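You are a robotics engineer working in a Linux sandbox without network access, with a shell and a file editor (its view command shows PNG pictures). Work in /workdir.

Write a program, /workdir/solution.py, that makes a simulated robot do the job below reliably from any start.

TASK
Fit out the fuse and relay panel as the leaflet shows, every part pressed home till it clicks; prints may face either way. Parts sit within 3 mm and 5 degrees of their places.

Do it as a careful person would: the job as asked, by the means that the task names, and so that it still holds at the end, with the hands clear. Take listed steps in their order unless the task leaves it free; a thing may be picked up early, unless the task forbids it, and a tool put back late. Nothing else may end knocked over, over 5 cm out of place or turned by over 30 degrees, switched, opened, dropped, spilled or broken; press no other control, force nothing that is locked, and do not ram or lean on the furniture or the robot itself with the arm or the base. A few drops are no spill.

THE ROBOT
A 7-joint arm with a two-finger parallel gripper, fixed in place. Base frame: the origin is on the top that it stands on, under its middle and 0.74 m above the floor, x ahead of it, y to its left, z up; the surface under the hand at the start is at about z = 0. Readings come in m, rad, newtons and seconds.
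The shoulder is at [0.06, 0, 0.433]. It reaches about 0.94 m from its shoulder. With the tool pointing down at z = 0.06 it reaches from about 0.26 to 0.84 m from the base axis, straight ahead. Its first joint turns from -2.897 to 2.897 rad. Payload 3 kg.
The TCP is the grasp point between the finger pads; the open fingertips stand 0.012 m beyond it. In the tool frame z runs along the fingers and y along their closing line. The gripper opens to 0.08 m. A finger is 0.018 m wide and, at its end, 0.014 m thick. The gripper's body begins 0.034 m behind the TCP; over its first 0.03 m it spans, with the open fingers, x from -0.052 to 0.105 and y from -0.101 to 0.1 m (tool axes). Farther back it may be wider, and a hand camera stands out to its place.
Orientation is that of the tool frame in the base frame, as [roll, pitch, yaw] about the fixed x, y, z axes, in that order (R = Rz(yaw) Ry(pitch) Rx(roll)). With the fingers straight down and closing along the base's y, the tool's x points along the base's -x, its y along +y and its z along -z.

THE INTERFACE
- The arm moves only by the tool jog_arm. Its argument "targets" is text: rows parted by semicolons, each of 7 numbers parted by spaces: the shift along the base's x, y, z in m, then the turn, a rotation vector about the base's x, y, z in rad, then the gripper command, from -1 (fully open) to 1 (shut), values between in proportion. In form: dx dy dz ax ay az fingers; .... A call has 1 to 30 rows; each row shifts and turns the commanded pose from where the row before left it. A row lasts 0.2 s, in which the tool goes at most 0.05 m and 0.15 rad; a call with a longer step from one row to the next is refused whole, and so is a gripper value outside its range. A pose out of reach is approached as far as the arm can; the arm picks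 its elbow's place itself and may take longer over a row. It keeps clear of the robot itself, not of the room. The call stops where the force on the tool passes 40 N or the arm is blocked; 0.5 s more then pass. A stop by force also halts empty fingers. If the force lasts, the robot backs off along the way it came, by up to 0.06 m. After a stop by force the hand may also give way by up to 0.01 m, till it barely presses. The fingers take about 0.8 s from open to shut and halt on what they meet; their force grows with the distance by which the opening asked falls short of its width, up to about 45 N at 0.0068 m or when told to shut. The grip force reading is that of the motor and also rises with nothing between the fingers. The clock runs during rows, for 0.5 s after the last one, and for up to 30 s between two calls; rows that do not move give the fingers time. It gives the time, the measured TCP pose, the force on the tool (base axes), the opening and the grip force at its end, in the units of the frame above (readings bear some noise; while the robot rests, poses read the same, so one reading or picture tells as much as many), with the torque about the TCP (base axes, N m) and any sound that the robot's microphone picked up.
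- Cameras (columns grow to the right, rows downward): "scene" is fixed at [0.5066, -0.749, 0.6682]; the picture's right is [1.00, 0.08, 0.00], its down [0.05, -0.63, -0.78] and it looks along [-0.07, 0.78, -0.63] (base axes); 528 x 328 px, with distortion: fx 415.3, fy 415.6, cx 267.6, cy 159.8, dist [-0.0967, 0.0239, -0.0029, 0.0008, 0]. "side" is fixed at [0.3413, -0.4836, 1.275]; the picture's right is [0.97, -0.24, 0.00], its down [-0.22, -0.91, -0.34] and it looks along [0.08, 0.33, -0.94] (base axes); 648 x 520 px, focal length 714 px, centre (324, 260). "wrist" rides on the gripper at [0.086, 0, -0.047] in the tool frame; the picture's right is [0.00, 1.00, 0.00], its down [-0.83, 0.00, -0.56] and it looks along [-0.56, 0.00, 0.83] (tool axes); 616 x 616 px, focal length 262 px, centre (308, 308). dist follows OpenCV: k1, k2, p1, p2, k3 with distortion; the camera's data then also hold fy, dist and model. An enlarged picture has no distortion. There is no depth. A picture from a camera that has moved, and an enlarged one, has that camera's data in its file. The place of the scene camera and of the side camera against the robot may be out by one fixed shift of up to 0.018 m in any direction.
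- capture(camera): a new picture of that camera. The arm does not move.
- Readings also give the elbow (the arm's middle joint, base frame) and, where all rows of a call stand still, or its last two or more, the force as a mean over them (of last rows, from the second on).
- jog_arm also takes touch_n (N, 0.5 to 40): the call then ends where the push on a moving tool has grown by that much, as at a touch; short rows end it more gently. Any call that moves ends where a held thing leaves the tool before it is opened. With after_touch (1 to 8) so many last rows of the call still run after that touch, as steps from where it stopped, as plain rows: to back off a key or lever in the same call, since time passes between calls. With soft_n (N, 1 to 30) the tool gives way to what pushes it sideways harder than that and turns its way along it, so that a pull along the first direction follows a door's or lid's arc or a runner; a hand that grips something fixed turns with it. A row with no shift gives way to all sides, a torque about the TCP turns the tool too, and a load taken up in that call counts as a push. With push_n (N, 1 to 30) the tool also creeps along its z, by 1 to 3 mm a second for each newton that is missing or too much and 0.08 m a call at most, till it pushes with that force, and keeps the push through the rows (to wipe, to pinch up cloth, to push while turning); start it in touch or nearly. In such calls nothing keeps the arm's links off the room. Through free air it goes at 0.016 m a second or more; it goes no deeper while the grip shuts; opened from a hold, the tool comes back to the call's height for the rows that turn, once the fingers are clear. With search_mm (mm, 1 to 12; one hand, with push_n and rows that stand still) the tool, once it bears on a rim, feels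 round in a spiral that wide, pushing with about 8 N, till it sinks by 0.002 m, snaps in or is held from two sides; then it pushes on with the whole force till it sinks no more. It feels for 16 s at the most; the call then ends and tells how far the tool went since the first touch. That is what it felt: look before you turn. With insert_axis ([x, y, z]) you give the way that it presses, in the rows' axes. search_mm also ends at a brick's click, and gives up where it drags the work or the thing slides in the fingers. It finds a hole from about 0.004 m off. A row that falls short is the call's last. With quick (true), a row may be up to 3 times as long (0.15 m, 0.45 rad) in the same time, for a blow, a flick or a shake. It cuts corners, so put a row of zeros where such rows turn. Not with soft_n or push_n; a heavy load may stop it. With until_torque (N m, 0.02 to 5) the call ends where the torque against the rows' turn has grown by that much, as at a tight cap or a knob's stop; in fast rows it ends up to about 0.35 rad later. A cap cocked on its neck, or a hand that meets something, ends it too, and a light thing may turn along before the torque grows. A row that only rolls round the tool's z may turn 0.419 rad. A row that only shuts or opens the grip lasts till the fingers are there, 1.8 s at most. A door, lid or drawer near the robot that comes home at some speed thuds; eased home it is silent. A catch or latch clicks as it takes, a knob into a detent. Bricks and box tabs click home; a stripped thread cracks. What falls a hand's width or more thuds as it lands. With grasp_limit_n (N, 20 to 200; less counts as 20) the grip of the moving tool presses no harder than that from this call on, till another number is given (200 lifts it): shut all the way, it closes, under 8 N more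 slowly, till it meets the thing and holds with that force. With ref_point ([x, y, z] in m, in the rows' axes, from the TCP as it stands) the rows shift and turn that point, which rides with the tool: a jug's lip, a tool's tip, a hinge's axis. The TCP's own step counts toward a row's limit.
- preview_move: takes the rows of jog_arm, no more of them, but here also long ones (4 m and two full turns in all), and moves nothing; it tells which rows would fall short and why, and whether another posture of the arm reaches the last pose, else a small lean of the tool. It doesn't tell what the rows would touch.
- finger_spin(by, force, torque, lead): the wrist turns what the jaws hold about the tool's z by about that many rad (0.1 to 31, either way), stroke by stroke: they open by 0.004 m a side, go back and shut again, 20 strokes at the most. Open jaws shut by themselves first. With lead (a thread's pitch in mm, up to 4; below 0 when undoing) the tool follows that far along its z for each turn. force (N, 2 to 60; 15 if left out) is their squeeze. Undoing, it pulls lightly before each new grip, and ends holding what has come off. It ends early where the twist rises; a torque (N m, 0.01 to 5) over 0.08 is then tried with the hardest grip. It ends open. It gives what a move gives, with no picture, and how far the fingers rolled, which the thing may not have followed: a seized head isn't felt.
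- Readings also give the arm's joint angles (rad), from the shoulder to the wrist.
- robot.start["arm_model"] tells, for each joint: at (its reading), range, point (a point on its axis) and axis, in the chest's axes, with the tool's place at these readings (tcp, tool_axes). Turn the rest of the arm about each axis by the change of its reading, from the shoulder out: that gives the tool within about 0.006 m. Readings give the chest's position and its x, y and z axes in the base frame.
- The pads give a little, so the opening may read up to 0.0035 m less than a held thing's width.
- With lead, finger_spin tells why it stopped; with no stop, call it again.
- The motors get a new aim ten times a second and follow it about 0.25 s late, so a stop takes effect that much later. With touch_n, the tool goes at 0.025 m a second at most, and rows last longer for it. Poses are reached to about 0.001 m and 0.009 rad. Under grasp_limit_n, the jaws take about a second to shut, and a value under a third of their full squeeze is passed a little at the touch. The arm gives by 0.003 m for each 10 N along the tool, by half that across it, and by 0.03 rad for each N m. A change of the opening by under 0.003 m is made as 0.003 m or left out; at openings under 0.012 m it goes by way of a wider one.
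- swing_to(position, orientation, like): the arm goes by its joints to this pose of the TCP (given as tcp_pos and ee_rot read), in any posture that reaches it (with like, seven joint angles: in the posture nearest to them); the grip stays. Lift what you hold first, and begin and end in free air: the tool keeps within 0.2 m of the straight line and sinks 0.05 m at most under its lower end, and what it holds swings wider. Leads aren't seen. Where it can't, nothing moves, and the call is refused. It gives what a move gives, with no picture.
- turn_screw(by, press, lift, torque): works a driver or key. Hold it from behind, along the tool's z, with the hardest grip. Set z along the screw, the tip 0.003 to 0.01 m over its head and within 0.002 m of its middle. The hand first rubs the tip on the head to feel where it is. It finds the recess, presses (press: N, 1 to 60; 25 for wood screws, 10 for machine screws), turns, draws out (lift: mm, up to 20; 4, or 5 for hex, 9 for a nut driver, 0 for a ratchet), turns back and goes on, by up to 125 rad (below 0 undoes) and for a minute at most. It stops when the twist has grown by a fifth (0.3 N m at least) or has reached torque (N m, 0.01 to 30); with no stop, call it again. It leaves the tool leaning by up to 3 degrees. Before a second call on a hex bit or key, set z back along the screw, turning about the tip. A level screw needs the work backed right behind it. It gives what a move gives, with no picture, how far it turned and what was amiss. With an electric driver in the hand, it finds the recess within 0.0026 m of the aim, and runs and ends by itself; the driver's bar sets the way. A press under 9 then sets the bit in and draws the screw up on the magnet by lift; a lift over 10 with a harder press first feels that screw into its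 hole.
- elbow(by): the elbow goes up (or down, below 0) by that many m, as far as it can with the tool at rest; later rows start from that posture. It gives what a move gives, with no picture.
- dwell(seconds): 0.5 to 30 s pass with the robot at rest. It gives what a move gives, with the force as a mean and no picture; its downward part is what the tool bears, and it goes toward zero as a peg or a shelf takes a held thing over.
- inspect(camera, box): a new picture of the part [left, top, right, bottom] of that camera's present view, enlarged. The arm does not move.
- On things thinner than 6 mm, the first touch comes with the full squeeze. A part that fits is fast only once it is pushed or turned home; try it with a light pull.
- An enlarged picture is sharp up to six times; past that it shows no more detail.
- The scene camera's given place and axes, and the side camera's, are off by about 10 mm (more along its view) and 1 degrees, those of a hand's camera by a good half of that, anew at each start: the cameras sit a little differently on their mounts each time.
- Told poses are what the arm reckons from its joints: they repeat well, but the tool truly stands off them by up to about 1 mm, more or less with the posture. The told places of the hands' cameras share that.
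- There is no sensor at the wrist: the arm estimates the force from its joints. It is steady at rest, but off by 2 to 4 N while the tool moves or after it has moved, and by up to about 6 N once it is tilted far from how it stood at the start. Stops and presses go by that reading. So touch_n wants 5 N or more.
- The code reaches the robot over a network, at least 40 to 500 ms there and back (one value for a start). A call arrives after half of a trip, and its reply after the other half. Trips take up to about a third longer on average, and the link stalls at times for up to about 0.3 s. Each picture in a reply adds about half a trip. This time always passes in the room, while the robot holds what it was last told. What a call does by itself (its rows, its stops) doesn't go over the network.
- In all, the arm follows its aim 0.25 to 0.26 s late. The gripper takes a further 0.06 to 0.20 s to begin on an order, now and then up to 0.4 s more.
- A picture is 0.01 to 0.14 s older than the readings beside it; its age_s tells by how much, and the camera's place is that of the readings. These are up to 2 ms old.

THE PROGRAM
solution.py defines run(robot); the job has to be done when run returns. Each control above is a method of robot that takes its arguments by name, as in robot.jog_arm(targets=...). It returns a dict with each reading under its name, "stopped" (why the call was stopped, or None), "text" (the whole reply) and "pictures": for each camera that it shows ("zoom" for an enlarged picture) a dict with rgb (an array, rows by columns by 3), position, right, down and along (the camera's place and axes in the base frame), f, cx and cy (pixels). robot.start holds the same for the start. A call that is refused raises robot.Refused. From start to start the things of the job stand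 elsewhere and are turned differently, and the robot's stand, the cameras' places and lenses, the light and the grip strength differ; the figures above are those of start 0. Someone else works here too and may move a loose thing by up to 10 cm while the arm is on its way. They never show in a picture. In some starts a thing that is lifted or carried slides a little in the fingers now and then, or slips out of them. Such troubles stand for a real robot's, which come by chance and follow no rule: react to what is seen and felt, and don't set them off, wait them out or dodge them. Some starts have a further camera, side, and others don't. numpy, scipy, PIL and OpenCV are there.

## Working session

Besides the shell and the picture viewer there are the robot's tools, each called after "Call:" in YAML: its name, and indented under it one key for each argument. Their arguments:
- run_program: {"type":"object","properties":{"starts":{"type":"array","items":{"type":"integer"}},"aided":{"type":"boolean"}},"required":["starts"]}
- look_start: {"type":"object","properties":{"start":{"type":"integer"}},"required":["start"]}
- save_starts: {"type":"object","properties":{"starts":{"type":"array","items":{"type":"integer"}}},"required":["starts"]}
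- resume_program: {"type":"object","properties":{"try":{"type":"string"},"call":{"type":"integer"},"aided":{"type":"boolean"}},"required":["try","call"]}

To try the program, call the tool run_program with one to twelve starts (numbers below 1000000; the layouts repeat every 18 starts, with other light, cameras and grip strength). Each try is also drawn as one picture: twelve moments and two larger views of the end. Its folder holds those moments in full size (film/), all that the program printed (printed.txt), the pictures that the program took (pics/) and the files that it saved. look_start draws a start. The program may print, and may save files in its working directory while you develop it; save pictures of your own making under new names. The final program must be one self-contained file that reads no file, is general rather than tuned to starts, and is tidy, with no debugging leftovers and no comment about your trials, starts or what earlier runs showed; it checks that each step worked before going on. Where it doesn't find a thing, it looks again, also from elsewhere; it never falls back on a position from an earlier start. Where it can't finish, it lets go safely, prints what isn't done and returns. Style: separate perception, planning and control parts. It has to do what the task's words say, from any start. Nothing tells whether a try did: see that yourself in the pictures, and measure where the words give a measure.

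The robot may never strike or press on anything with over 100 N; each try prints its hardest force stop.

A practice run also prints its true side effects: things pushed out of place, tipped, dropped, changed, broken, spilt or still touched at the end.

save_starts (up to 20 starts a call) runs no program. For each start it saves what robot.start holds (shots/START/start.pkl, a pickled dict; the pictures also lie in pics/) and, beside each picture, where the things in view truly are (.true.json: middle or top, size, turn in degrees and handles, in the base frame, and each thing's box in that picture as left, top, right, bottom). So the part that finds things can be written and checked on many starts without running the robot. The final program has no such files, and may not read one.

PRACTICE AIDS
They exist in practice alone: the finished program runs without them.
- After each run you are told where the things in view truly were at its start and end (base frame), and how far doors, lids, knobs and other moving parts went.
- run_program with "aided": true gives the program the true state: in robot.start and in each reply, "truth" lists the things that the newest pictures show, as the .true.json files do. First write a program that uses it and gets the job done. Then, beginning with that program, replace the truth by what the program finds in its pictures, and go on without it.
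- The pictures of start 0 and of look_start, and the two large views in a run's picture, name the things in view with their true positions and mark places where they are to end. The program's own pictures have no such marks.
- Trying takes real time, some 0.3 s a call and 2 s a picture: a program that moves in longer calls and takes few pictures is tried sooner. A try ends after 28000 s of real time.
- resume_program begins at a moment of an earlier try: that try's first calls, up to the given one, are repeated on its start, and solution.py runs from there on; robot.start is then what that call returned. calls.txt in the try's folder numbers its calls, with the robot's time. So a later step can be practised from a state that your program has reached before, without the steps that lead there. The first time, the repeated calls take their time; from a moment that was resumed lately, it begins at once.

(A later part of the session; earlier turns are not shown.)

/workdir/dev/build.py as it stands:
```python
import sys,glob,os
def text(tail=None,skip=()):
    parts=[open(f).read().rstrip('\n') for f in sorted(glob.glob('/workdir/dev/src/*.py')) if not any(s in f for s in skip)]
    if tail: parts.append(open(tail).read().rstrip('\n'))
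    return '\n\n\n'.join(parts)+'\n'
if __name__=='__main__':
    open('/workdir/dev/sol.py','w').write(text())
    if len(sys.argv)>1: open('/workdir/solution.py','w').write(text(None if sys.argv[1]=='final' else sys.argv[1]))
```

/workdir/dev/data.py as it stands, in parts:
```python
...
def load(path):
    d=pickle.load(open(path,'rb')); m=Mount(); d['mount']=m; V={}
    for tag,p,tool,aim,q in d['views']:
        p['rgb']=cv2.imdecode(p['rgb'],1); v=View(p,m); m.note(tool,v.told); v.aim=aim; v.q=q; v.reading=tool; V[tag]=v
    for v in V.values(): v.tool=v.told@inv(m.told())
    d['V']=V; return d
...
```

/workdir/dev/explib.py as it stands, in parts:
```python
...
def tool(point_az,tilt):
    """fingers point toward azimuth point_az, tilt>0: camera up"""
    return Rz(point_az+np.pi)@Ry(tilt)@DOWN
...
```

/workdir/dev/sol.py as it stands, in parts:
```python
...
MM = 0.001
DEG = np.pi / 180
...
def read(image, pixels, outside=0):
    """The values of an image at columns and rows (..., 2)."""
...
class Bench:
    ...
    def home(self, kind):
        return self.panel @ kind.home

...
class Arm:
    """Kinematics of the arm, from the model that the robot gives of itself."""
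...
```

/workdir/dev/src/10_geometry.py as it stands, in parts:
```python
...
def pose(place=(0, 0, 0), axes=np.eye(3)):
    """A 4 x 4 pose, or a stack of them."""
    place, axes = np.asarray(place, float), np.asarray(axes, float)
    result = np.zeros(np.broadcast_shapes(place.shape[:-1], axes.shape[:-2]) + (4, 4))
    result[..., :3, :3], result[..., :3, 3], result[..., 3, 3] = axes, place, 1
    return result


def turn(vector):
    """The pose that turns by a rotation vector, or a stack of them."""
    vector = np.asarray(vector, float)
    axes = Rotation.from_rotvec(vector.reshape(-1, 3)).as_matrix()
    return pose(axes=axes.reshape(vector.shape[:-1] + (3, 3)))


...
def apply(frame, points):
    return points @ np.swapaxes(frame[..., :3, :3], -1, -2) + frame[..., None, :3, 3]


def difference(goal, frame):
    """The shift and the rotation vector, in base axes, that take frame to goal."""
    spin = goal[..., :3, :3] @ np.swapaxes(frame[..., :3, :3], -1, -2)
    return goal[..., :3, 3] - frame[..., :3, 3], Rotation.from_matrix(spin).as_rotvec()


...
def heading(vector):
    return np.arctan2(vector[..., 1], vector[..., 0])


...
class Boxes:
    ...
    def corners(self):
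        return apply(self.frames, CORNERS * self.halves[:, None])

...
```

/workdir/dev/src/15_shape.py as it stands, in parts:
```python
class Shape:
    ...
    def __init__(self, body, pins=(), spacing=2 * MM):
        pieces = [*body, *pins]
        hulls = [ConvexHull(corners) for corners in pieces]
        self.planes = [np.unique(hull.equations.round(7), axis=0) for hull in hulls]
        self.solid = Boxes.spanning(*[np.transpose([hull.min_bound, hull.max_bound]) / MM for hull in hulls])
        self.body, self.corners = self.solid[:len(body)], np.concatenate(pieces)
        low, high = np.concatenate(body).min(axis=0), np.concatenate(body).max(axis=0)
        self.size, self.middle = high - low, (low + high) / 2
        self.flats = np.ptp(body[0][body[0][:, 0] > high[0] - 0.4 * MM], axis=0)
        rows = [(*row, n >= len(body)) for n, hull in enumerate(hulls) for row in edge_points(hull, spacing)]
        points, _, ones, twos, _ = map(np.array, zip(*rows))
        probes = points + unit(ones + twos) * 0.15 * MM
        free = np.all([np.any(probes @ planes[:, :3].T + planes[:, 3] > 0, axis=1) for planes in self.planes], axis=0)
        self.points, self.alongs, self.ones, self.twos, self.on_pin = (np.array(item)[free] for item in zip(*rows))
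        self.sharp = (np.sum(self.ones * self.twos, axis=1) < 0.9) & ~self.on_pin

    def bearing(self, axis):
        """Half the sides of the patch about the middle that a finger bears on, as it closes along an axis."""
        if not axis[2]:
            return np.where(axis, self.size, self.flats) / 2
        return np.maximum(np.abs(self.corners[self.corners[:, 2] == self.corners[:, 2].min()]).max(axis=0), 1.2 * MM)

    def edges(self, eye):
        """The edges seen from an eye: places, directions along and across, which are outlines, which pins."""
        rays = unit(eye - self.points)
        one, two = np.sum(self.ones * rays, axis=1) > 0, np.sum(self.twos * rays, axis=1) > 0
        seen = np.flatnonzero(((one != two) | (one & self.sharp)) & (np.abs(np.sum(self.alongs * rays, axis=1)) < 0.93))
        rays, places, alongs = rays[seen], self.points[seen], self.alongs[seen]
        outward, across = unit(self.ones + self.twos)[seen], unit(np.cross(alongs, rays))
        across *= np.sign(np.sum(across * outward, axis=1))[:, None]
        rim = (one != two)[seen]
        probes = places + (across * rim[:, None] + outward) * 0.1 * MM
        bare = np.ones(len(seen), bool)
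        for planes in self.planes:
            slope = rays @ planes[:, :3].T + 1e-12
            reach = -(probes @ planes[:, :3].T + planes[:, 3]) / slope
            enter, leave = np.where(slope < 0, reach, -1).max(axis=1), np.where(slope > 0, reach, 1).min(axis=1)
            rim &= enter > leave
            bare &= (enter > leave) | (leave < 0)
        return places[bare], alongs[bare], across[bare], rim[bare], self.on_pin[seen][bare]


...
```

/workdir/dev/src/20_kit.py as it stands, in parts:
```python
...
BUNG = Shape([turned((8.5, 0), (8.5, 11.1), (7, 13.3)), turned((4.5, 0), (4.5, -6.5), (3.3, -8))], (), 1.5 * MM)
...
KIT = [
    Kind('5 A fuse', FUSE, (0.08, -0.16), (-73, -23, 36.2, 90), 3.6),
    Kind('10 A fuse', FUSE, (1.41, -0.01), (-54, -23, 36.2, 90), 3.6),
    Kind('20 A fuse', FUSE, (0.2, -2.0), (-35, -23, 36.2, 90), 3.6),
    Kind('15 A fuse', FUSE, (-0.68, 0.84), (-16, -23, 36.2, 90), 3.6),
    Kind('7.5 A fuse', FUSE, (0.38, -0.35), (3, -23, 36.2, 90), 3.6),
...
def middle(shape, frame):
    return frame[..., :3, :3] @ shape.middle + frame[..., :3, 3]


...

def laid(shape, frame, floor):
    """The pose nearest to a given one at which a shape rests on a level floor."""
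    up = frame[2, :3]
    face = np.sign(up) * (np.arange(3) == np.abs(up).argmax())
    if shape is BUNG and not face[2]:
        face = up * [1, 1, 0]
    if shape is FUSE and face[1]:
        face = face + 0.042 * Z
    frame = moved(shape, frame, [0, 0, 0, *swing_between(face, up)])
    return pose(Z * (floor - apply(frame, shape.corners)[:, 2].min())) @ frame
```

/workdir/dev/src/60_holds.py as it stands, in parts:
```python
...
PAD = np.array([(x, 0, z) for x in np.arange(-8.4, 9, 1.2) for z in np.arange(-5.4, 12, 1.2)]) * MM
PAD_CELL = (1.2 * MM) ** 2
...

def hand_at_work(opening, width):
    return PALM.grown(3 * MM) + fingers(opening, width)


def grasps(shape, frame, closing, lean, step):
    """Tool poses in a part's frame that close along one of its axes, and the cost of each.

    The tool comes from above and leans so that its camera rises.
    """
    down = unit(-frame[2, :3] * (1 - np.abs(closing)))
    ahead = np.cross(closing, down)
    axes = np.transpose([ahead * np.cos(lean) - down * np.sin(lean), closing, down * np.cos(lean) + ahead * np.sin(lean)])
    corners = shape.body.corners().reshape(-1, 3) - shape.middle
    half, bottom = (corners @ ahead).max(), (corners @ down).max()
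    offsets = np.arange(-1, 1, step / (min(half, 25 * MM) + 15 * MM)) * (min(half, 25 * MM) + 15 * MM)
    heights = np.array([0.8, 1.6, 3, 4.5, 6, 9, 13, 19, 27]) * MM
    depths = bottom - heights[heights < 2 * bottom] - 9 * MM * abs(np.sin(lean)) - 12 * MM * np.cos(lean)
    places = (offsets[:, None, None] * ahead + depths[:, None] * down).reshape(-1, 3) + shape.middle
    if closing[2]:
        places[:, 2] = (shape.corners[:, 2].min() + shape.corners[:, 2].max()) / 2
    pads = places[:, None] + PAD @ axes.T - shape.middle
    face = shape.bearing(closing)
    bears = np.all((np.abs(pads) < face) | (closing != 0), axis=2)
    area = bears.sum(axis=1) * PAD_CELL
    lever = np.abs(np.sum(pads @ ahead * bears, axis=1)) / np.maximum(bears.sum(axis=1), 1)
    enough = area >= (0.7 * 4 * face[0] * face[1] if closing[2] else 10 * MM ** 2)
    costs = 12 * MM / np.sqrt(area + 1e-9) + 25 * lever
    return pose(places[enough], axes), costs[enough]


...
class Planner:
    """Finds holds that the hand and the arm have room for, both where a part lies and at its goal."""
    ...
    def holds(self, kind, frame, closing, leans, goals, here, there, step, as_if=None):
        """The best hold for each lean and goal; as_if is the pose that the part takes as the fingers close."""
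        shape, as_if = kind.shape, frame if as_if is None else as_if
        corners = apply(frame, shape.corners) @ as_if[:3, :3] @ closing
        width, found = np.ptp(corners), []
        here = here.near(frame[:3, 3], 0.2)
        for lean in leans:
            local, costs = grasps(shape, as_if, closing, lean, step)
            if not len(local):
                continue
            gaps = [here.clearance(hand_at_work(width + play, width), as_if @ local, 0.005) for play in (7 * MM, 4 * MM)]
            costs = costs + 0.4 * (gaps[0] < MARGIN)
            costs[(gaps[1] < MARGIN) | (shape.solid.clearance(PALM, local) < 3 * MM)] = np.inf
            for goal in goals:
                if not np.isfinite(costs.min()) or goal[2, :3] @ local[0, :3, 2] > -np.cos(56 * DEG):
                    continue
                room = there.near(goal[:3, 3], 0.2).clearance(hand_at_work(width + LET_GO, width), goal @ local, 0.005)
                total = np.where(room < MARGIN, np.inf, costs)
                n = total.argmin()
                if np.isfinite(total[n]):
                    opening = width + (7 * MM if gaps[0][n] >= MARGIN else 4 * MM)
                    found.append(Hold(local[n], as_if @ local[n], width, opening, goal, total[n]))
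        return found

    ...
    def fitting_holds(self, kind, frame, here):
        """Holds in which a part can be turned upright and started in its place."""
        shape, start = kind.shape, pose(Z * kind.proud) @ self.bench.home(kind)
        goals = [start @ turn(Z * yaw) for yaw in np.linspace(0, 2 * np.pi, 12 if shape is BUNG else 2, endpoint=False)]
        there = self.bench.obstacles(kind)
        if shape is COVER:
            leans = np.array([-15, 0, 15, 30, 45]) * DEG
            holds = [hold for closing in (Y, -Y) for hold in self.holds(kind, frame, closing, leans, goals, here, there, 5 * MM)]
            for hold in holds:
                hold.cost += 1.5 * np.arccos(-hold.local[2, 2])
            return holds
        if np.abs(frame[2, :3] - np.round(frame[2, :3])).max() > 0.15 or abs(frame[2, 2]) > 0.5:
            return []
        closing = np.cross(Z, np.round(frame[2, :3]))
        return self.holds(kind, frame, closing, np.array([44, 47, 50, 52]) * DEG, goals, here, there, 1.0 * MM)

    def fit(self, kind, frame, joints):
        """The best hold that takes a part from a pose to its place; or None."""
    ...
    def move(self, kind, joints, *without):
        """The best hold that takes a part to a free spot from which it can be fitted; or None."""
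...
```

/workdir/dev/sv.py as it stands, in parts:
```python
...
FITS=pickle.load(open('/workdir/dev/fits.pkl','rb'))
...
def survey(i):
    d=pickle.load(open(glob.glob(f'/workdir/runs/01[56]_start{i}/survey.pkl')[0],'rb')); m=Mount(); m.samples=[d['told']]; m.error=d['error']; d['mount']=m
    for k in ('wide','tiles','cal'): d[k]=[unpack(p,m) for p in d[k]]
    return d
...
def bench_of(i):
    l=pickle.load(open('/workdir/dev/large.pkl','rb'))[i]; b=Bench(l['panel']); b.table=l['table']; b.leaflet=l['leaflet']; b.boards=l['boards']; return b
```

```bash
cd /workdir/dev; python3 - <<'EOF'
p='/workdir/dev/src/15_shape.py'; s=open(p).read()
a=s.index('    def bearing('); b=s.index('    def edges(')
s=s[:a]+'''    def bearing(self, axis):
        """The middle and the half sides of the patch that a finger bears on, as it closes along an axis."""
        heights = self.corners @ np.abs(axis)
        patch = self.corners[heights < heights.min() + 0.6 * MM]
        return (patch.max(axis=0) + patch.min(axis=0)) / 2, np.maximum(np.ptp(patch, axis=0) / 2, 1.2 * MM)

'''+s[b:]
s=s.replace('''        self.flats = np.ptp(body[0][body[0][:, 0] > high[0] - 0.4 * MM], axis=0)
''','')
open(p,'w').write(s)
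p='/workdir/dev/src/60_holds.py'; s=open(p).read()
s=s.replace('''    pads = places[:, None] + PAD @ axes.T - shape.middle
    face = shape.bearing(closing)
    bears = np.all((np.abs(pads) < face) | (closing != 0), axis=2)
    area = bears.sum(axis=1) * PAD_CELL
    lever = np.abs(np.sum(pads @ ahead * bears, axis=1)) / np.maximum(bears.sum(axis=1), 1)
    enough = area >= (0.7 * 4 * face[0] * face[1] if closing[2] else 10 * MM ** 2)
''','''    pads = places[:, None] + PAD @ axes.T
    centre, halves = shape.bearing(closing)
    bears = np.all((np.abs(pads - centre) < halves) | (closing != 0), axis=2)
    area = bears.sum(axis=1) * PAD_CELL
    lever = np.abs(np.sum((pads - shape.middle) @ ahead * bears, axis=1)) / np.maximum(bears.sum(axis=1), 1)
    enough = area >= (0.55 * 4 * halves[0] * halves[1] if closing[2] else 10 * MM ** 2)
''')
open(p,'w').write(s)
p='/workdir/dev/src/20_kit.py'; s=open(p).read()
s=s.replace('''def laid(shape, frame, floor):
    """The pose nearest to a given one at which a shape rests on a level floor."""
    up = frame[2, :3]
    face = np.sign(up) * (np.arange(3) == np.abs(up).argmax())
    if shape is BUNG and not face[2]:
        face = up * [1, 1, 0]
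''','''def squared(shape, frame):
    """The same pose, with a round part rolled so that its x is level."""
    return frame @ turn(Z * (heading(frame[2, :2]) - np.pi / 2)) if shape is BUNG else frame


def laid(shape, frame, floor):
    """The pose nearest to a given one at which a shape rests on a level floor."""
    frame = squared(shape, frame)
    up = frame[2, :3]
    face = np.sign(up) * (np.arange(3) == np.abs(up).argmax())
''')
open(p,'w').write(s)
EOF
python3 build.py; cat > t_plan.py <<'EOF'
from sv import *
import multiprocessing as mp
cv2.setNumThreads(1)
def true_bench(i):
    b=bench_of(i)
    for k in KIT:
        r=FITS[i,k.name]; G=squared(k.shape,pose(-r['med']*MM+Z*b.panel[2,3])@r['G']); t=r['true']
        flat=laid(k.shape,G,0); low=apply(G,k.shape.corners)[:,2].min()-b.panel[2,3]
        if norm(difference(flat,G)[1])<5*DEG: G=laid(k.shape,G,b.panel[2,3]+(0.008 if low>0.005 else 0))
        b.parts[k]=G
    return b
def one(i):
    start=pickle.load(open(glob.glob(f'/workdir/runs/01[56]_start{i}/survey.pkl')[0],'rb'))['start']; arm=Arm(start); q=np.array(start['joint angles'])
    b=true_bench(i); P=Planner(arm,b); s='%2d'%i; t0=time.time(); notes=[]
    for k in KIT:
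        h=P.fit(k,b.parts[k],q)
        if h: s+=' F%3.1f/%2.0f'%(h.cost+h.take.cost+h.leave.cost,np.arccos(-h.tool[2,2])/DEG)
        else:
            h=P.move(k,q)
            if h:
                b.parts[k]=pose(-Z*MM)@h.goal; h2=P.fit(k,b.parts[k],q); s+=' M%3.1f%s'%(h.cost,'   ' if h2 else '!!!')
                if h.cost>2.8: notes.append((k.name,'closing',h.local[:3,1].round(),'lean %.0f'%(np.arccos(-h.tool[2,2])/DEG),round(h.cost,1)))
            else: s+=' -------'; notes.append((k.name,'NONE',(middle(k.shape,b.parts[k])*1000).round(),b.parts[k][2,:3].round(2)))
        b.parts[k]=b.home(k)
    return s+' %.0fs'%(time.time()-t0)+''.join('\n      '+' '.join(map(str,n)) for n in notes)
if __name__=='__main__':
    with mp.Pool(2) as p:
        for r in p.imap(one,list(map(int,sys.argv[1:])) or range(18)): print(r,flush=True)
EOF
OMP_NUM_THREADS=1 timeout 570 python3 t_plan.py
```

```text
 0 ------- ------- ------- ------- ------- ------- F1.5/nan ------- ------- ------- ------- ------- ------- 18s
      5 A fuse NONE [331.  82.  10.] [-0.    1.    0.04]
      10 A fuse NONE [ 341. -189.    2.] [-0.    1.    0.04]
      20 A fuse NONE [ 424. -141.    2.] [-0.    1.    0.04]
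      15 A fuse NONE [ 555. -159.   10.] [-0.    1.    0.04]
      7.5 A fuse NONE [328. -41.   2.] [-0.    1.    0.04]
      30 A fuse NONE [344.  22.  10.] [-0.    1.    0.04]
      starter relay NONE [ 473. -157.   10.] [0. 1. 0.]
      lamp relay NONE [ 691. -122.   10.] [0. 1. 0.]
      flasher unit NONE [576.  17.  13.] [-1. -0. -0.]
      ignition unit NONE [ 722. -161.   14.] [-0.18  0.98  0.03]
      diode block NONE [776. -92.   6.] [-0.  1. -0.]
      test port bung NONE [ 554. -268.    8.] [ 0.  1. -0.]
 1 ------- ------- ------- ------- ------- ------- F1.2/nan ------- ------- ------- ------- ------- ------- 17s
      5 A fuse NONE [ 86. 331.  10.] [0.   1.   0.04]
      10 A fuse NONE [171. 434.   2.] [-0.    1.    0.04]
      20 A fuse NONE [126. 296.  10.] [0.   1.   0.04]
      15 A fuse NONE [ 88. 451.   2.] [-0.    1.    0.04]
      7.5 A fuse NONE [243. 119.   2.] [-0.    1.    0.04]
      30 A fuse NONE [409. 177.   2.] [-0.    1.    0.04]
      starter relay NONE [593. 300.  13.] [0.03 0.95 0.3 ]
      lamp relay NONE [281. 402.  10.] [-0.  1. -0.]
      flasher unit NONE [602. 406.  13.] [-1.  0. -0.]
      ignition unit NONE [527. 420.  11.] [-0.  1. -0.]
      diode block NONE [529. 340.   6.] [-0.  1.  0.]
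      test port bung NONE [656. 328.   8.] [0. 1. 0.]
 2 ------- ------- ------- ------- ------- ------- F2.0/10 ------- ------- ------- ------- ------- ------- 15s
      5 A fuse NONE [497. 364.   3.] [-0.    1.    0.04]
      10 A fuse NONE [670.  89.   3.] [0.   1.   0.04]
      20 A fuse NONE [534. 239.   3.] [0.   1.   0.04]
      15 A fuse NONE [753. 277.  11.] [0.   1.   0.04]
      7.5 A fuse NONE [528. 334.   3.] [-0.    1.    0.04]
      30 A fuse NONE [385. 185.   3.] [-0.    1.    0.04]
      starter relay NONE [ 402. -106.   10.] [-0.  1.  0.]
      lamp relay NONE [346. 144.  10.] [-0.  1. -0.]
      flasher unit NONE [364.  46.  21.] [-1. -0. -0.]
      ignition unit NONE [551. 278.  14.] [-0.09  0.99 -0.12]
      diode block NONE [633.  27.   8.] [-0.    0.99 -0.11]
      test port bung NONE [276. -92.   6.] [0.   0.98 0.18]
 3 ------- ------- ------- ------- ------- ------- F0.9/nan ------- ------- ------- ------- ------- ------- 13s
      5 A fuse NONE [250. 252.  10.] [-0.    1.    0.04]
      10 A fuse NONE [339. 236.  10.] [-0.    1.    0.04]
      20 A fuse NONE [561. 157.   2.] [-0.    1.    0.04]
      15 A fuse NONE [322. 394.   2.] [0.   1.   0.04]
      7.5 A fuse NONE [437. 412.   2.] [-0.    1.    0.04]
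      30 A fuse NONE [410. 131.   2.] [0.   1.   0.04]
      starter relay NONE [650. 347.  10.] [0. 1. 0.]
      lamp relay NONE [319. 191.  10.] [-0.  1.  0.]
      flasher unit NONE [822. 221.  13.] [-1. -0.  0.]
      ignition unit NONE [834. 164.  11.] [ 0.  1. -0.]
      diode block NONE [444.  84.   6.] [-0.  1.  0.]
      test port bung NONE [463. 372.   8.] [-0.  1.  0.]
 4 ------- ------- ------- ------- ------- ------- M3.5    ------- ------- ------- ------- ------- ------- 15s
      5 A fuse NONE [603. 181.   2.] [0.   1.   0.04]
      10 A fuse NONE [ 795. -113.    2.] [-0.    1.    0.04]
      20 A fuse NONE [656.  87.   2.] [-0.    1.    0.04]
      15 A fuse NONE [882. 105.   2.] [0.   1.   0.04]
      7.5 A fuse NONE [ 723. -107.    2.] [0.   1.   0.04]
      30 A fuse NONE [728. 123.   2.] [0.   1.   0.04]
      fuse cover closing [0. 1. 0.] lean 42 3.5
      starter relay NONE [274. 135.  10.] [-0.  1.  0.]
      lamp relay NONE [538.  77.  10.] [0. 1. 0.]
      flasher unit NONE [194.   3.  13.] [-1. -0.  0.]
      ignition unit NONE [ 656. -113.   14.] [ 0.    0.97 -0.22]
      diode block NONE [554. 107.   6.] [-0.  1. -0.]
      test port bung NONE [231. 119.   8.] [0. 1. 0.]
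 5 ------- ------- ------- ------- ------- ------- F1.7/30 ------- ------- ------- ------- ------- ------- 15s
      5 A fuse NONE [417. 111.   2.] [0.   1.   0.04]
      10 A fuse NONE [352. 150.   2.] [-0.    1.    0.04]
      20 A fuse NONE [287. 347.   2.] [-0.    1.    0.04]
      15 A fuse NONE [214. 356.   2.] [0.   1.   0.04]
      7.5 A fuse NONE [341. 207.   6.] [ 0.  0. -1.]
      30 A fuse NONE [156. 121.   2.] [0.   1.   0.04]
      starter relay NONE [585. 244.  12.] [-1. -0.  0.]
      lamp relay NONE [550. 369.  10.] [0. 1. 0.]
      flasher unit NONE [609. 133.  13.] [-1.  0.  0.]
      ignition unit NONE [438. 154.  11.] [ 0.  1. -0.]
      diode block NONE [777. 427.   7.] [-0.  1. -0.]
      test port bung NONE [672. 356.   9.] [-0.  1.  0.]
 6 ------- ------- ------- ------- ------- ------- ------- ------- ------- ------- ------- ------- ------- 16s
      5 A fuse NONE [343. 253.   2.] [0.   1.   0.04]
      10 A fuse NONE [298.   1.   2.] [0.   1.   0.04]
      20 A fuse NONE [395. 180.   2.] [-0.    1.    0.04]
      15 A fuse NONE [484. 109.   2.] [0.   1.   0.04]
      7.5 A fuse NONE [431.  38.   6.] [0.37 0.92 0.14]
      30 A fuse NONE [364. -93.   2.] [0.   1.   0.04]
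      fuse cover NONE [578.   4.  14.] [0.03 0.11 0.99]
      starter relay NONE [ 740. -342.   10.] [0. 1. 0.]
      lamp relay NONE [ 574. -188.   14.] [-0.16  0.97  0.19]
      flasher unit NONE [ 549. -257.   13.] [-1.  0.  0.]
      ignition unit NONE [676. -75.  11.] [ 0.  1. -0.]
      diode block NONE [ 553. -377.    6.] [-0.  1.  0.]
      test port bung NONE [ 652. -390.    8.] [-0.  1. -0.]
 7 ------- ------- ------- ------- ------- ------- M3.4    ------- ------- ------- ------- ------- ------- 15s
      5 A fuse NONE [528. 417.   3.] [0.   1.   0.04]
      10 A fuse NONE [430. 177.   3.] [-0.    1.    0.04]
      20 A fuse NONE [150. 225.   3.] [0.   1.   0.04]
      15 A fuse NONE [385.  94.   3.] [0.   1.   0.04]
      7.5 A fuse NONE [307. 283.  11.] [-0.    1.    0.04]
      30 A fuse NONE [235. 464.   3.] [0.   1.   0.04]
      fuse cover closing [0. 1. 0.] lean 30 3.4
      starter relay NONE [704. 119.  13.] [-0.37  0.93 -0.01]
      lamp relay NONE [574. 420.  10.] [0. 1. 0.]
      flasher unit NONE [749. 424.  13.] [-1.  0.  0.]
      ignition unit NONE [743. 347.  23.] [-1. -0.  0.]
      diode block NONE [863. 235.  12.] [-0.34  0.91 -0.26]
      test port bung NONE [814. 364.   9.] [0. 1. 0.]
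 8 ------- ------- ------- ------- ------- ------- F1.3/15 ------- ------- ------- ------- ------- ------- 14s
      5 A fuse NONE [248. -49.   2.] [0.   1.   0.04]
      10 A fuse NONE [ 161. -336.    2.] [-0.    1.    0.04]
      20 A fuse NONE [  65. -265.    2.] [-0.    1.    0.04]
      15 A fuse NONE [ 130. -414.    2.] [-0.    1.    0.04]
      7.5 A fuse NONE [ 367. -277.    2.] [0.   1.   0.04]
      30 A fuse NONE [ 117. -322.    2.] [0.   1.   0.04]
      starter relay NONE [ 368. -716.   10.] [-0.  1. -0.]
      lamp relay NONE [ 177. -537.   14.] [ 0.57  0.82 -0.  ]
      flasher unit NONE [ 260. -683.   16.] [-0.94  0.35 -0.  ]
      ignition unit NONE [ 249. -795.   11.] [0. 1. 0.]
      diode block NONE [ 172. -736.    6.] [ 0.  1. -0.]
      test port bung NONE [ 169. -489.    8.] [ 0.  1. -0.]
 9 ------- ------- ------- ------- ------- ------- F1.6/15 ------- ------- ------- ------- ------- ------- 16s
      5 A fuse NONE [420.  -1.   2.] [-0.    1.    0.04]
      10 A fuse NONE [ 316. -158.    2.] [-0.    1.    0.04]
      20 A fuse NONE [ 419. -244.    2.] [0.   1.   0.04]
      15 A fuse NONE [295. -78.   2.] [0.   1.   0.04]
      7.5 A fuse NONE [460.  29.   2.] [0.   1.   0.04]
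      30 A fuse NONE [534. -36.   6.] [-0.  0. -1.]
      starter relay NONE [ 737. -308.   17.] [ 0.  1. -0.]
      lamp relay NONE [ 515. -231.    9.] [ 0.  1. -0.]
      flasher unit NONE [ 757. -265.   16.] [-0.95  0.32  0.02]
      ignition unit NONE [ 451. -186.   15.] [-0.11  0.99  0.08]
      diode block NONE [603. -97.   8.] [ 0.02  0.98 -0.21]
      test port bung NONE [ 636. -450.    8.] [-0.  1. -0.]
10 ------- ------- ------- ------- ------- ------- F0.9/ 0 ------- ------- ------- ------- ------- ------- 14s
      5 A fuse NONE [539. 255.   2.] [-0.    1.    0.04]
      10 A fuse NONE [392. 336.  10.] [-0.    1.    0.04]
      20 A fuse NONE [250. 302.  10.] [0.   1.   0.04]
      15 A fuse NONE [306. 374.   2.] [0.   1.   0.04]
      7.5 A fuse NONE [292. 318.  10.] [0.   1.   0.04]
      30 A fuse NONE [467. 400.   6.] [0.47 0.88 0.06]
      starter relay NONE [687. 282.  10.] [-0.  1.  0.]
      lamp relay NONE [817. 184.  18.] [ 0.  1. -0.]
      flasher unit NONE [878. 157.  21.] [-1.  0. -0.]
      ignition unit NONE [468. 208.  11.] [-0.  1.  0.]
      diode block NONE [735. 385.   6.] [ 0.  1. -0.]
      test port bung NONE [564. 444.   8.] [-0.  1.  0.]
11 ------- ------- ------- ------- ------- ------- F1.0/ 7 ------- ------- ------- ------- ------- ------- 13s
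      5 A fuse NONE [591. 398.   3.] [-0.    1.    0.04]
      10 A fuse NONE [287. 177.   3.] [-0.    1.    0.04]
      20 A fuse NONE [405. 387.   3.] [0.   1.   0.04]
      15 A fuse NONE [157. 326.  11.] [-0.    1.    0.04]
      7.5 A fuse NONE [585. 127.   3.] [0.   1.   0.04]
      30 A fuse NONE [547. 403.   3.] [0.   1.   0.04]
      starter relay NONE [609. 358.  14.] [0.01 0.92 0.38]
      lamp relay NONE [519. 131.  11.] [ 0.  1. -0.]
      flasher unit NONE [817. 278.  14.] [-1.  0. -0.]
      ignition unit NONE [662. 121.  12.] [-0.  1. -0.]
      diode block NONE [666.   1.   7.] [-0.  1.  0.]
      test port bung NONE [682. 348.   9.] [0. 1. 0.]
12 ------- ------- ------- ------- ------- ------- F2.2/45 ------- ------- ------- ------- ------- ------- 15s
      5 A fuse NONE [ 195. -292.    2.] [0.   1.   0.04]
      10 A fuse NONE [ 468. -136.    2.] [0.   1.   0.04]
      20 A fuse NONE [ 413. -357.    2.] [-0.    1.    0.04]
      15 A fuse NONE [ 199. -199.    2.] [0.   1.   0.04]
      7.5 A fuse NONE [409. -94.   2.] [0.   1.   0.04]
      30 A fuse NONE [ 441. -265.    2.] [-0.    1.    0.04]
      starter relay NONE [ 367. -686.   18.] [-0.  1.  0.]
      lamp relay NONE [ 274. -543.   10.] [-0.  1.  0.]
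      flasher unit NONE [ 172. -390.   13.] [-1.  0.  0.]
      ignition unit NONE [ 229. -418.   11.] [-0.  1.  0.]
      diode block NONE [ 442. -658.    6.] [ 0.  1. -0.]
      test port bung NONE [ 166. -706.    8.] [-0.  1.  0.]
13 ------- ------- ------- ------- ------- ------- F2.5/15 ------- ------- ------- ------- ------- ------- 13s
      5 A fuse NONE [278. 214.   2.] [-0.    1.    0.04]
      10 A fuse NONE [316. 165.   2.] [0.   1.   0.04]
      20 A fuse NONE [394. 152.   2.] [-0.    1.    0.04]
      15 A fuse NONE [331. 217.   2.] [-0.    1.    0.04]
      7.5 A fuse NONE [112. 520.   2.] [-0.    1.    0.04]
      30 A fuse NONE [423. 227.   2.] [0.   1.   0.04]
      starter relay NONE [757. 381.  14.] [ 0.4   0.91 -0.06]
      lamp relay NONE [729. 184.   9.] [-0.    1.   -0.09]
      flasher unit NONE [645. 160.  13.] [-1.  0. -0.]
      ignition unit NONE [579. 443.  15.] [-0.08  0.99  0.11]
      diode block NONE [530. 320.   6.] [-0.  1. -0.]
      test port bung NONE [457. 156.   8.] [-0.  1. -0.]
14 ------- ------- ------- ------- ------- ------- F1.7/15 ------- ------- ------- ------- ------- ------- 14s
      5 A fuse NONE [ 282. -186.   10.] [0.   1.   0.04]
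      10 A fuse NONE [223. -68.  10.] [-0.    1.    0.04]
      20 A fuse NONE [ 394. -531.    2.] [0.   1.   0.04]
      15 A fuse NONE [ 189. -395.    2.] [-0.    1.    0.04]
      7.5 A fuse NONE [ 166. -432.    2.] [0.   1.   0.04]
      30 A fuse NONE [ 256. -259.    2.] [-0.    1.    0.04]
      starter relay NONE [ 310. -628.   18.] [0. 1. 0.]
      lamp relay NONE [ 324. -278.   14.] [0.26 0.96 0.13]
      flasher unit NONE [ 384. -589.   13.] [-1. -0. -0.]
      ignition unit NONE [ 129. -703.   11.] [-0.  1.  0.]
      diode block NONE [ 446. -643.    6.] [-0.  1. -0.]
      test port bung NONE [ 241. -699.   16.] [-0.  1.  0.]
15 ------- ------- ------- ------- ------- ------- F1.4/nan ------- ------- ------- ------- ------- ------- 16s
      5 A fuse NONE [635. 589.  10.] [0.   1.   0.04]
      10 A fuse NONE [788. 368.   2.] [-0.    1.    0.04]
      20 A fuse NONE [323. 335.   2.] [0.   1.   0.04]
      15 A fuse NONE [703. 394.   2.] [-0.    1.    0.04]
      7.5 A fuse NONE [370. 407.   2.] [-0.    1.    0.04]
      30 A fuse NONE [637. 456.   2.] [0.   1.   0.04]
      starter relay NONE [438. 162.  13.] [ 0.01  0.94 -0.34]
      lamp relay NONE [408. 124.  10.] [-0.  1. -0.]
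      flasher unit NONE [311. 124.  17.] [-0.97  0.14 -0.18]
      ignition unit NONE [222. 276.  15.] [0.22 0.98 0.  ]
      diode block NONE [374. 324.   6.] [-0.  1. -0.]
      test port bung NONE [591. 271.   8.] [-0.  1. -0.]
16 ------- ------- ------- ------- ------- ------- F1.0/ 0 ------- ------- ------- ------- ------- ------- 12s
      5 A fuse NONE [435.  52.   2.] [0.   1.   0.04]
      10 A fuse NONE [312. 111.   2.] [-0.    1.    0.04]
      20 A fuse NONE [571.  34.   2.] [-0.    1.    0.04]
      15 A fuse NONE [283. 210.  10.] [0.   1.   0.04]
      7.5 A fuse NONE [204. 152.   2.] [0.   1.   0.04]
      30 A fuse NONE [266. 298.  10.] [0.   1.   0.04]
      starter relay NONE [776. 274.  10.] [0. 1. 0.]
      lamp relay NONE [877. 199.  10.] [0. 1. 0.]
      flasher unit NONE [869. 248.  13.] [-1. -0. -0.]
      ignition unit NONE [650. 281.  11.] [-0.  1. -0.]
      diode block NONE [641.  -8.   6.] [0. 1. 0.]
      test port bung NONE [493.  18.   8.] [-0.  1.  0.]
17 ------- ------- ------- ------- ------- ------- F1.3/15 ------- ------- ------- ------- ------- ------- 14s
      5 A fuse NONE [ 82. 377.   2.] [-0.    1.    0.04]
      10 A fuse NONE [299. 172.   2.] [-0.    1.    0.04]
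      20 A fuse NONE [408. 397.   2.] [-0.    1.    0.04]
      15 A fuse NONE [252. 195.   2.] [0.   1.   0.04]
      7.5 A fuse NONE [298. 201.   2.] [0.   1.   0.04]
      30 A fuse NONE [-22. 258.   2.] [-0.    1.    0.04]
      starter relay NONE [438. 199.  11.] [-0.01  0.99 -0.11]
      lamp relay NONE [725. 261.  10.] [-0.  1. -0.]
      flasher unit NONE [376. 170.  13.] [-1.  0. -0.]
      ignition unit NONE [567. 113.  11.] [-0.  1. -0.]
      diode block NONE [361.  12.   7.] [0. 1. 0.]
      test port bung NONE [658. 142.   9.] [-0.  1.  0.]/workdir/dev/sol.py:1346: RuntimeWarning: invalid value encountered in arccos
  hold.cost += 1.5 * axis[2] + 4 * norm(twist) + 0.7 * np.arccos(-hold.tool[2, 2])
/workdir/dev/sol.py:1346: RuntimeWarning: invalid value encountered in arccos
  hold.cost += 1.5 * axis[2] + 4 * norm(twist) + 0.7 * np.arccos(-hold.tool[2, 2])
/workdir/dev/t_plan.py:17: RuntimeWarning: invalid value encountered in arccos
  if h: s+=' F%3.1f/%2.0f'%(h.cost+h.take.cost+h.leave.cost,np.arccos(-h.tool[2,2])/DEG)
/workdir/dev/t_plan.py:17: RuntimeWarning: invalid value encountered in arccos
  if h: s+=' F%3.1f/%2.0f'%(h.cost+h.take.cost+h.leave.cost,np.arccos(-h.tool[2,2])/DEG)
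```

```bash
cd /workdir/dev; python3 - <<'EOF'
p='/workdir/dev/src/60_holds.py'; s=open(p).read()
s=s.replace("np.cross(Z, np.round(frame[2, :3]))","np.cross(np.round(frame[2, :3]), Z)")
s=s.replace("np.arccos(-hold.local[2, 2])","lean_of(hold.local)").replace("np.arccos(-hold.tool[2, 2])","lean_of(hold.tool)")
s=s.replace("goal[2, :3] @ local[0, :3, 2] > -np.cos(56 * DEG)","lean_of(goal @ local[0]) > 56 * DEG")
s=s.replace('''def hand_at_work(''','''def lean_of(tool):
    return np.arctan2(norm(tool[:2, 2]), -tool[2, 2])


def hand_at_work(''')
open(p,'w').write(s)
s=open('t_plan.py').read().replace("np.arccos(-h.tool[2,2])","lean_of(h.tool)").replace("for n in notes)","for n in notes[:3])")
open('t_plan.py','w').write(s)
EOF
python3 build.py; OMP_NUM_THREADS=1 timeout 570 python3 t_plan.py 2>&1 | head -70
```

```text
 0 M3.7    ------- ------- M4.2    M1.8    F4.8/52 F1.5/ 0 M1.2    M0.9    M0.9    M0.9    F3.0/44 F3.1/50 8s
      5 A fuse closing [-0. -0. -1.] lean 2 3.7
      10 A fuse NONE [ 341. -189.    2.] [-0.    1.    0.04]
      20 A fuse NONE [ 424. -141.    2.] [-0.    1.    0.04]
 1 M2.4    ------- ------- F4.4/50 M5.2    F4.4/47 F1.2/ 0 M0.7    M3.2    F3.0/44 M0.7    M4.0    F4.8/50 7s
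      10 A fuse NONE [171. 434.   2.] [-0.    1.    0.04]
      20 A fuse NONE [126. 296.  10.] [0.   1.   0.04]
      7.5 A fuse closing [1. 0. 0.] lean 30 5.2
 2 M1.8    ------- ------- F4.3/52 F4.2/44 M1.8    F2.0/10 M0.9    M0.9    F1.7/47 F1.4/44 M2.5    M1.9    6s
      10 A fuse NONE [670.  89.   3.] [0.   1.   0.04]
      20 A fuse NONE [534. 239.   3.] [0.   1.   0.04]
 3 M2.4    ------- ------- M3.2    M2.8    M1.8    F0.9/ 0 F3.2/44 M0.7    F1.8/44 F1.8/44 F2.9/44 M3.4    6s
      10 A fuse NONE [339. 236.  10.] [-0.    1.    0.04]
      20 A fuse NONE [561. 157.   2.] [-0.    1.    0.04]
      15 A fuse closing [1. 0. 0.] lean 0 3.2
 4 F3.8/47 ------- ------- M5.2    M2.4    M1.8!!! M3.5    M1.1    M1.2    M3.8    M0.7    M0.9    M2.4    9s
      10 A fuse NONE [ 795. -113.    2.] [-0.    1.    0.04]
      20 A fuse NONE [656.  87.   2.] [-0.    1.    0.04]
      15 A fuse closing [1. 0. 0.] lean 30 5.2
 5 M1.8    ------- ------- M3.6    ------- ------- F1.7/30 M2.2    M1.1    F1.4/44 M0.7    M1.6    M1.7    9s
      10 A fuse NONE [352. 150.   2.] [-0.    1.    0.04]
      20 A fuse NONE [287. 347.   2.] [-0.    1.    0.04]
      15 A fuse closing [-1. -0. -0.] lean 15 3.6
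 6 F4.3/47 ------- ------- M3.4    M4.7    ------- ------- F1.7/44 M3.0    F1.3/50 M0.9    F2.9/44 F2.9/50 7s
      10 A fuse NONE [298.   1.   2.] [0.   1.   0.04]
      20 A fuse NONE [395. 180.   2.] [-0.    1.    0.04]
      15 A fuse closing [-1. -0. -0.] lean 15 3.4
 7 M4.6    ------- ------- F4.1/50 M3.5    M1.8    M3.4    M1.2    M0.7    M2.7    M0.7    M5.4    M5.3    12s
      5 A fuse closing [1. 0. 0.] lean 15 4.6
      10 A fuse NONE [430. 177.   3.] [-0.    1.    0.04]
      20 A fuse NONE [150. 225.   3.] [0.   1.   0.04]
 8 M5.2    ------- ------- M1.8    M2.4    M2.4    F1.3/15 F2.2/44 M2.5    M1.1    M3.6    M1.8    M3.2    8s
      5 A fuse closing [1. 0. 0.] lean 30 5.2
      10 A fuse NONE [ 161. -336.    2.] [-0.    1.    0.04]
      20 A fuse NONE [  65. -265.    2.] [-0.    1.    0.04]
 9 M1.8    ------- ------- F4.0/50 M2.4    ------- F1.6/15 M1.4    M2.8    M1.0    M0.9    M1.4    M1.7    9s
      10 A fuse NONE [ 316. -158.    2.] [-0.    1.    0.04]
      20 A fuse NONE [ 419. -244.    2.] [0.   1.   0.04]
      30 A fuse NONE [534. -36.   6.] [-0.  0. -1.]
10 ------- ------- ------- M1.8    F3.6/52 ------- F0.9/ 0 F3.1/44 M1.6    F2.2/52 M1.0    M1.1    M2.0    7s
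      5 A fuse NONE [539. 255.   2.] [-0.    1.    0.04]
      10 A fuse NONE [392. 336.  10.] [-0.    1.    0.04]
      20 A fuse NONE [250. 302.  10.] [0.   1.   0.04]
11 M1.8    ------- ------- M2.1    M1.8    M1.8    F1.0/ 7 M1.9    F4.2/50 M3.4    F1.7/47 F2.9/44 M1.7    6s
      10 A fuse NONE [287. 177.   3.] [-0.    1.    0.04]
      20 A fuse NONE [405. 387.   3.] [0.   1.   0.04]
      flasher unit closing [-0. -0. -1.] lean 30 3.4
12 M1.8    ------- ------- M1.8    M1.8    M3.4    F2.2/45 M0.7    M0.9    M0.7    M0.7    M3.5    M1.7    9s
      10 A fuse NONE [ 468. -136.    2.] [0.   1.   0.04]
      20 A fuse NONE [ 413. -357.    2.] [-0.    1.    0.04]
      30 A fuse closing [-1. -0. -0.] lean 15 3.4
13 F4.8/47 ------- ------- M2.4    F5.5/44 M2.4    F2.5/15 M3.4    F4.2/47 F2.9/44 F2.1/44 F3.2/44 M1.7    5s
      10 A fuse NONE [316. 165.   2.] [0.   1.   0.04]
      20 A fuse NONE [394. 152.   2.] [-0.    1.    0.04]
      starter relay closing [-0. -0. -1.] lean 15 3.4
14 M1.8    ------- ------- ------- M1.8    M1.8    F1.7/15 F2.9/47 M1.1    F1.8/44 F1.9/50 M0.9    F2.8/52 5s
      10 A fuse NONE [223. -68.  10.] [-0.    1.    0.04]
      20 A fuse NONE [ 394. -531.    2.] [0.   1.   0.04]
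      15 A fuse NONE [ 189. -395.    2.] [-0.    1.    0.04]
15 M3.7    ------- ------- M1.8    F5.4/50 M1.8    F1.4/ 0 M0.7    M0.9    M1.0    M1.1    F2.9/50 M1.7    7s
      5 A fuse closing [1. 0. 0.] lean 30 3.7
      10 A fuse NONE [788. 368.   2.] [-0.    1.    0.04]
      20 A fuse NONE [323. 335.   2.] [0.   1.   0.04]
16 M1.8    ------- ------- M1.8    ------- M1.8    F1.0/ 0 M3.4    M1.5    M2.4    M0.9    M0.9    M1.7    8s
      10 A fuse NONE [312. 111.   2.] [-0.    1.    0.04]
      20 A fuse NONE [571.  34.   2.] [-0.    1.    0.04]
      7.5 A fuse NONE [204. 152.   2.] [0.   1.   0.04]
17 M1.8    ------- ------- M3.4    M1.8    ------- F1.3/15 F4.1/44 M0.7    F1.3/50 F1.8/50 M1.1    M1.7    6s
      10 A fuse NONE [299. 172.   2.] [-0.    1.    0.04]
      20 A fuse NONE [408. 397.   2.] [-0.    1.    0.04]
```

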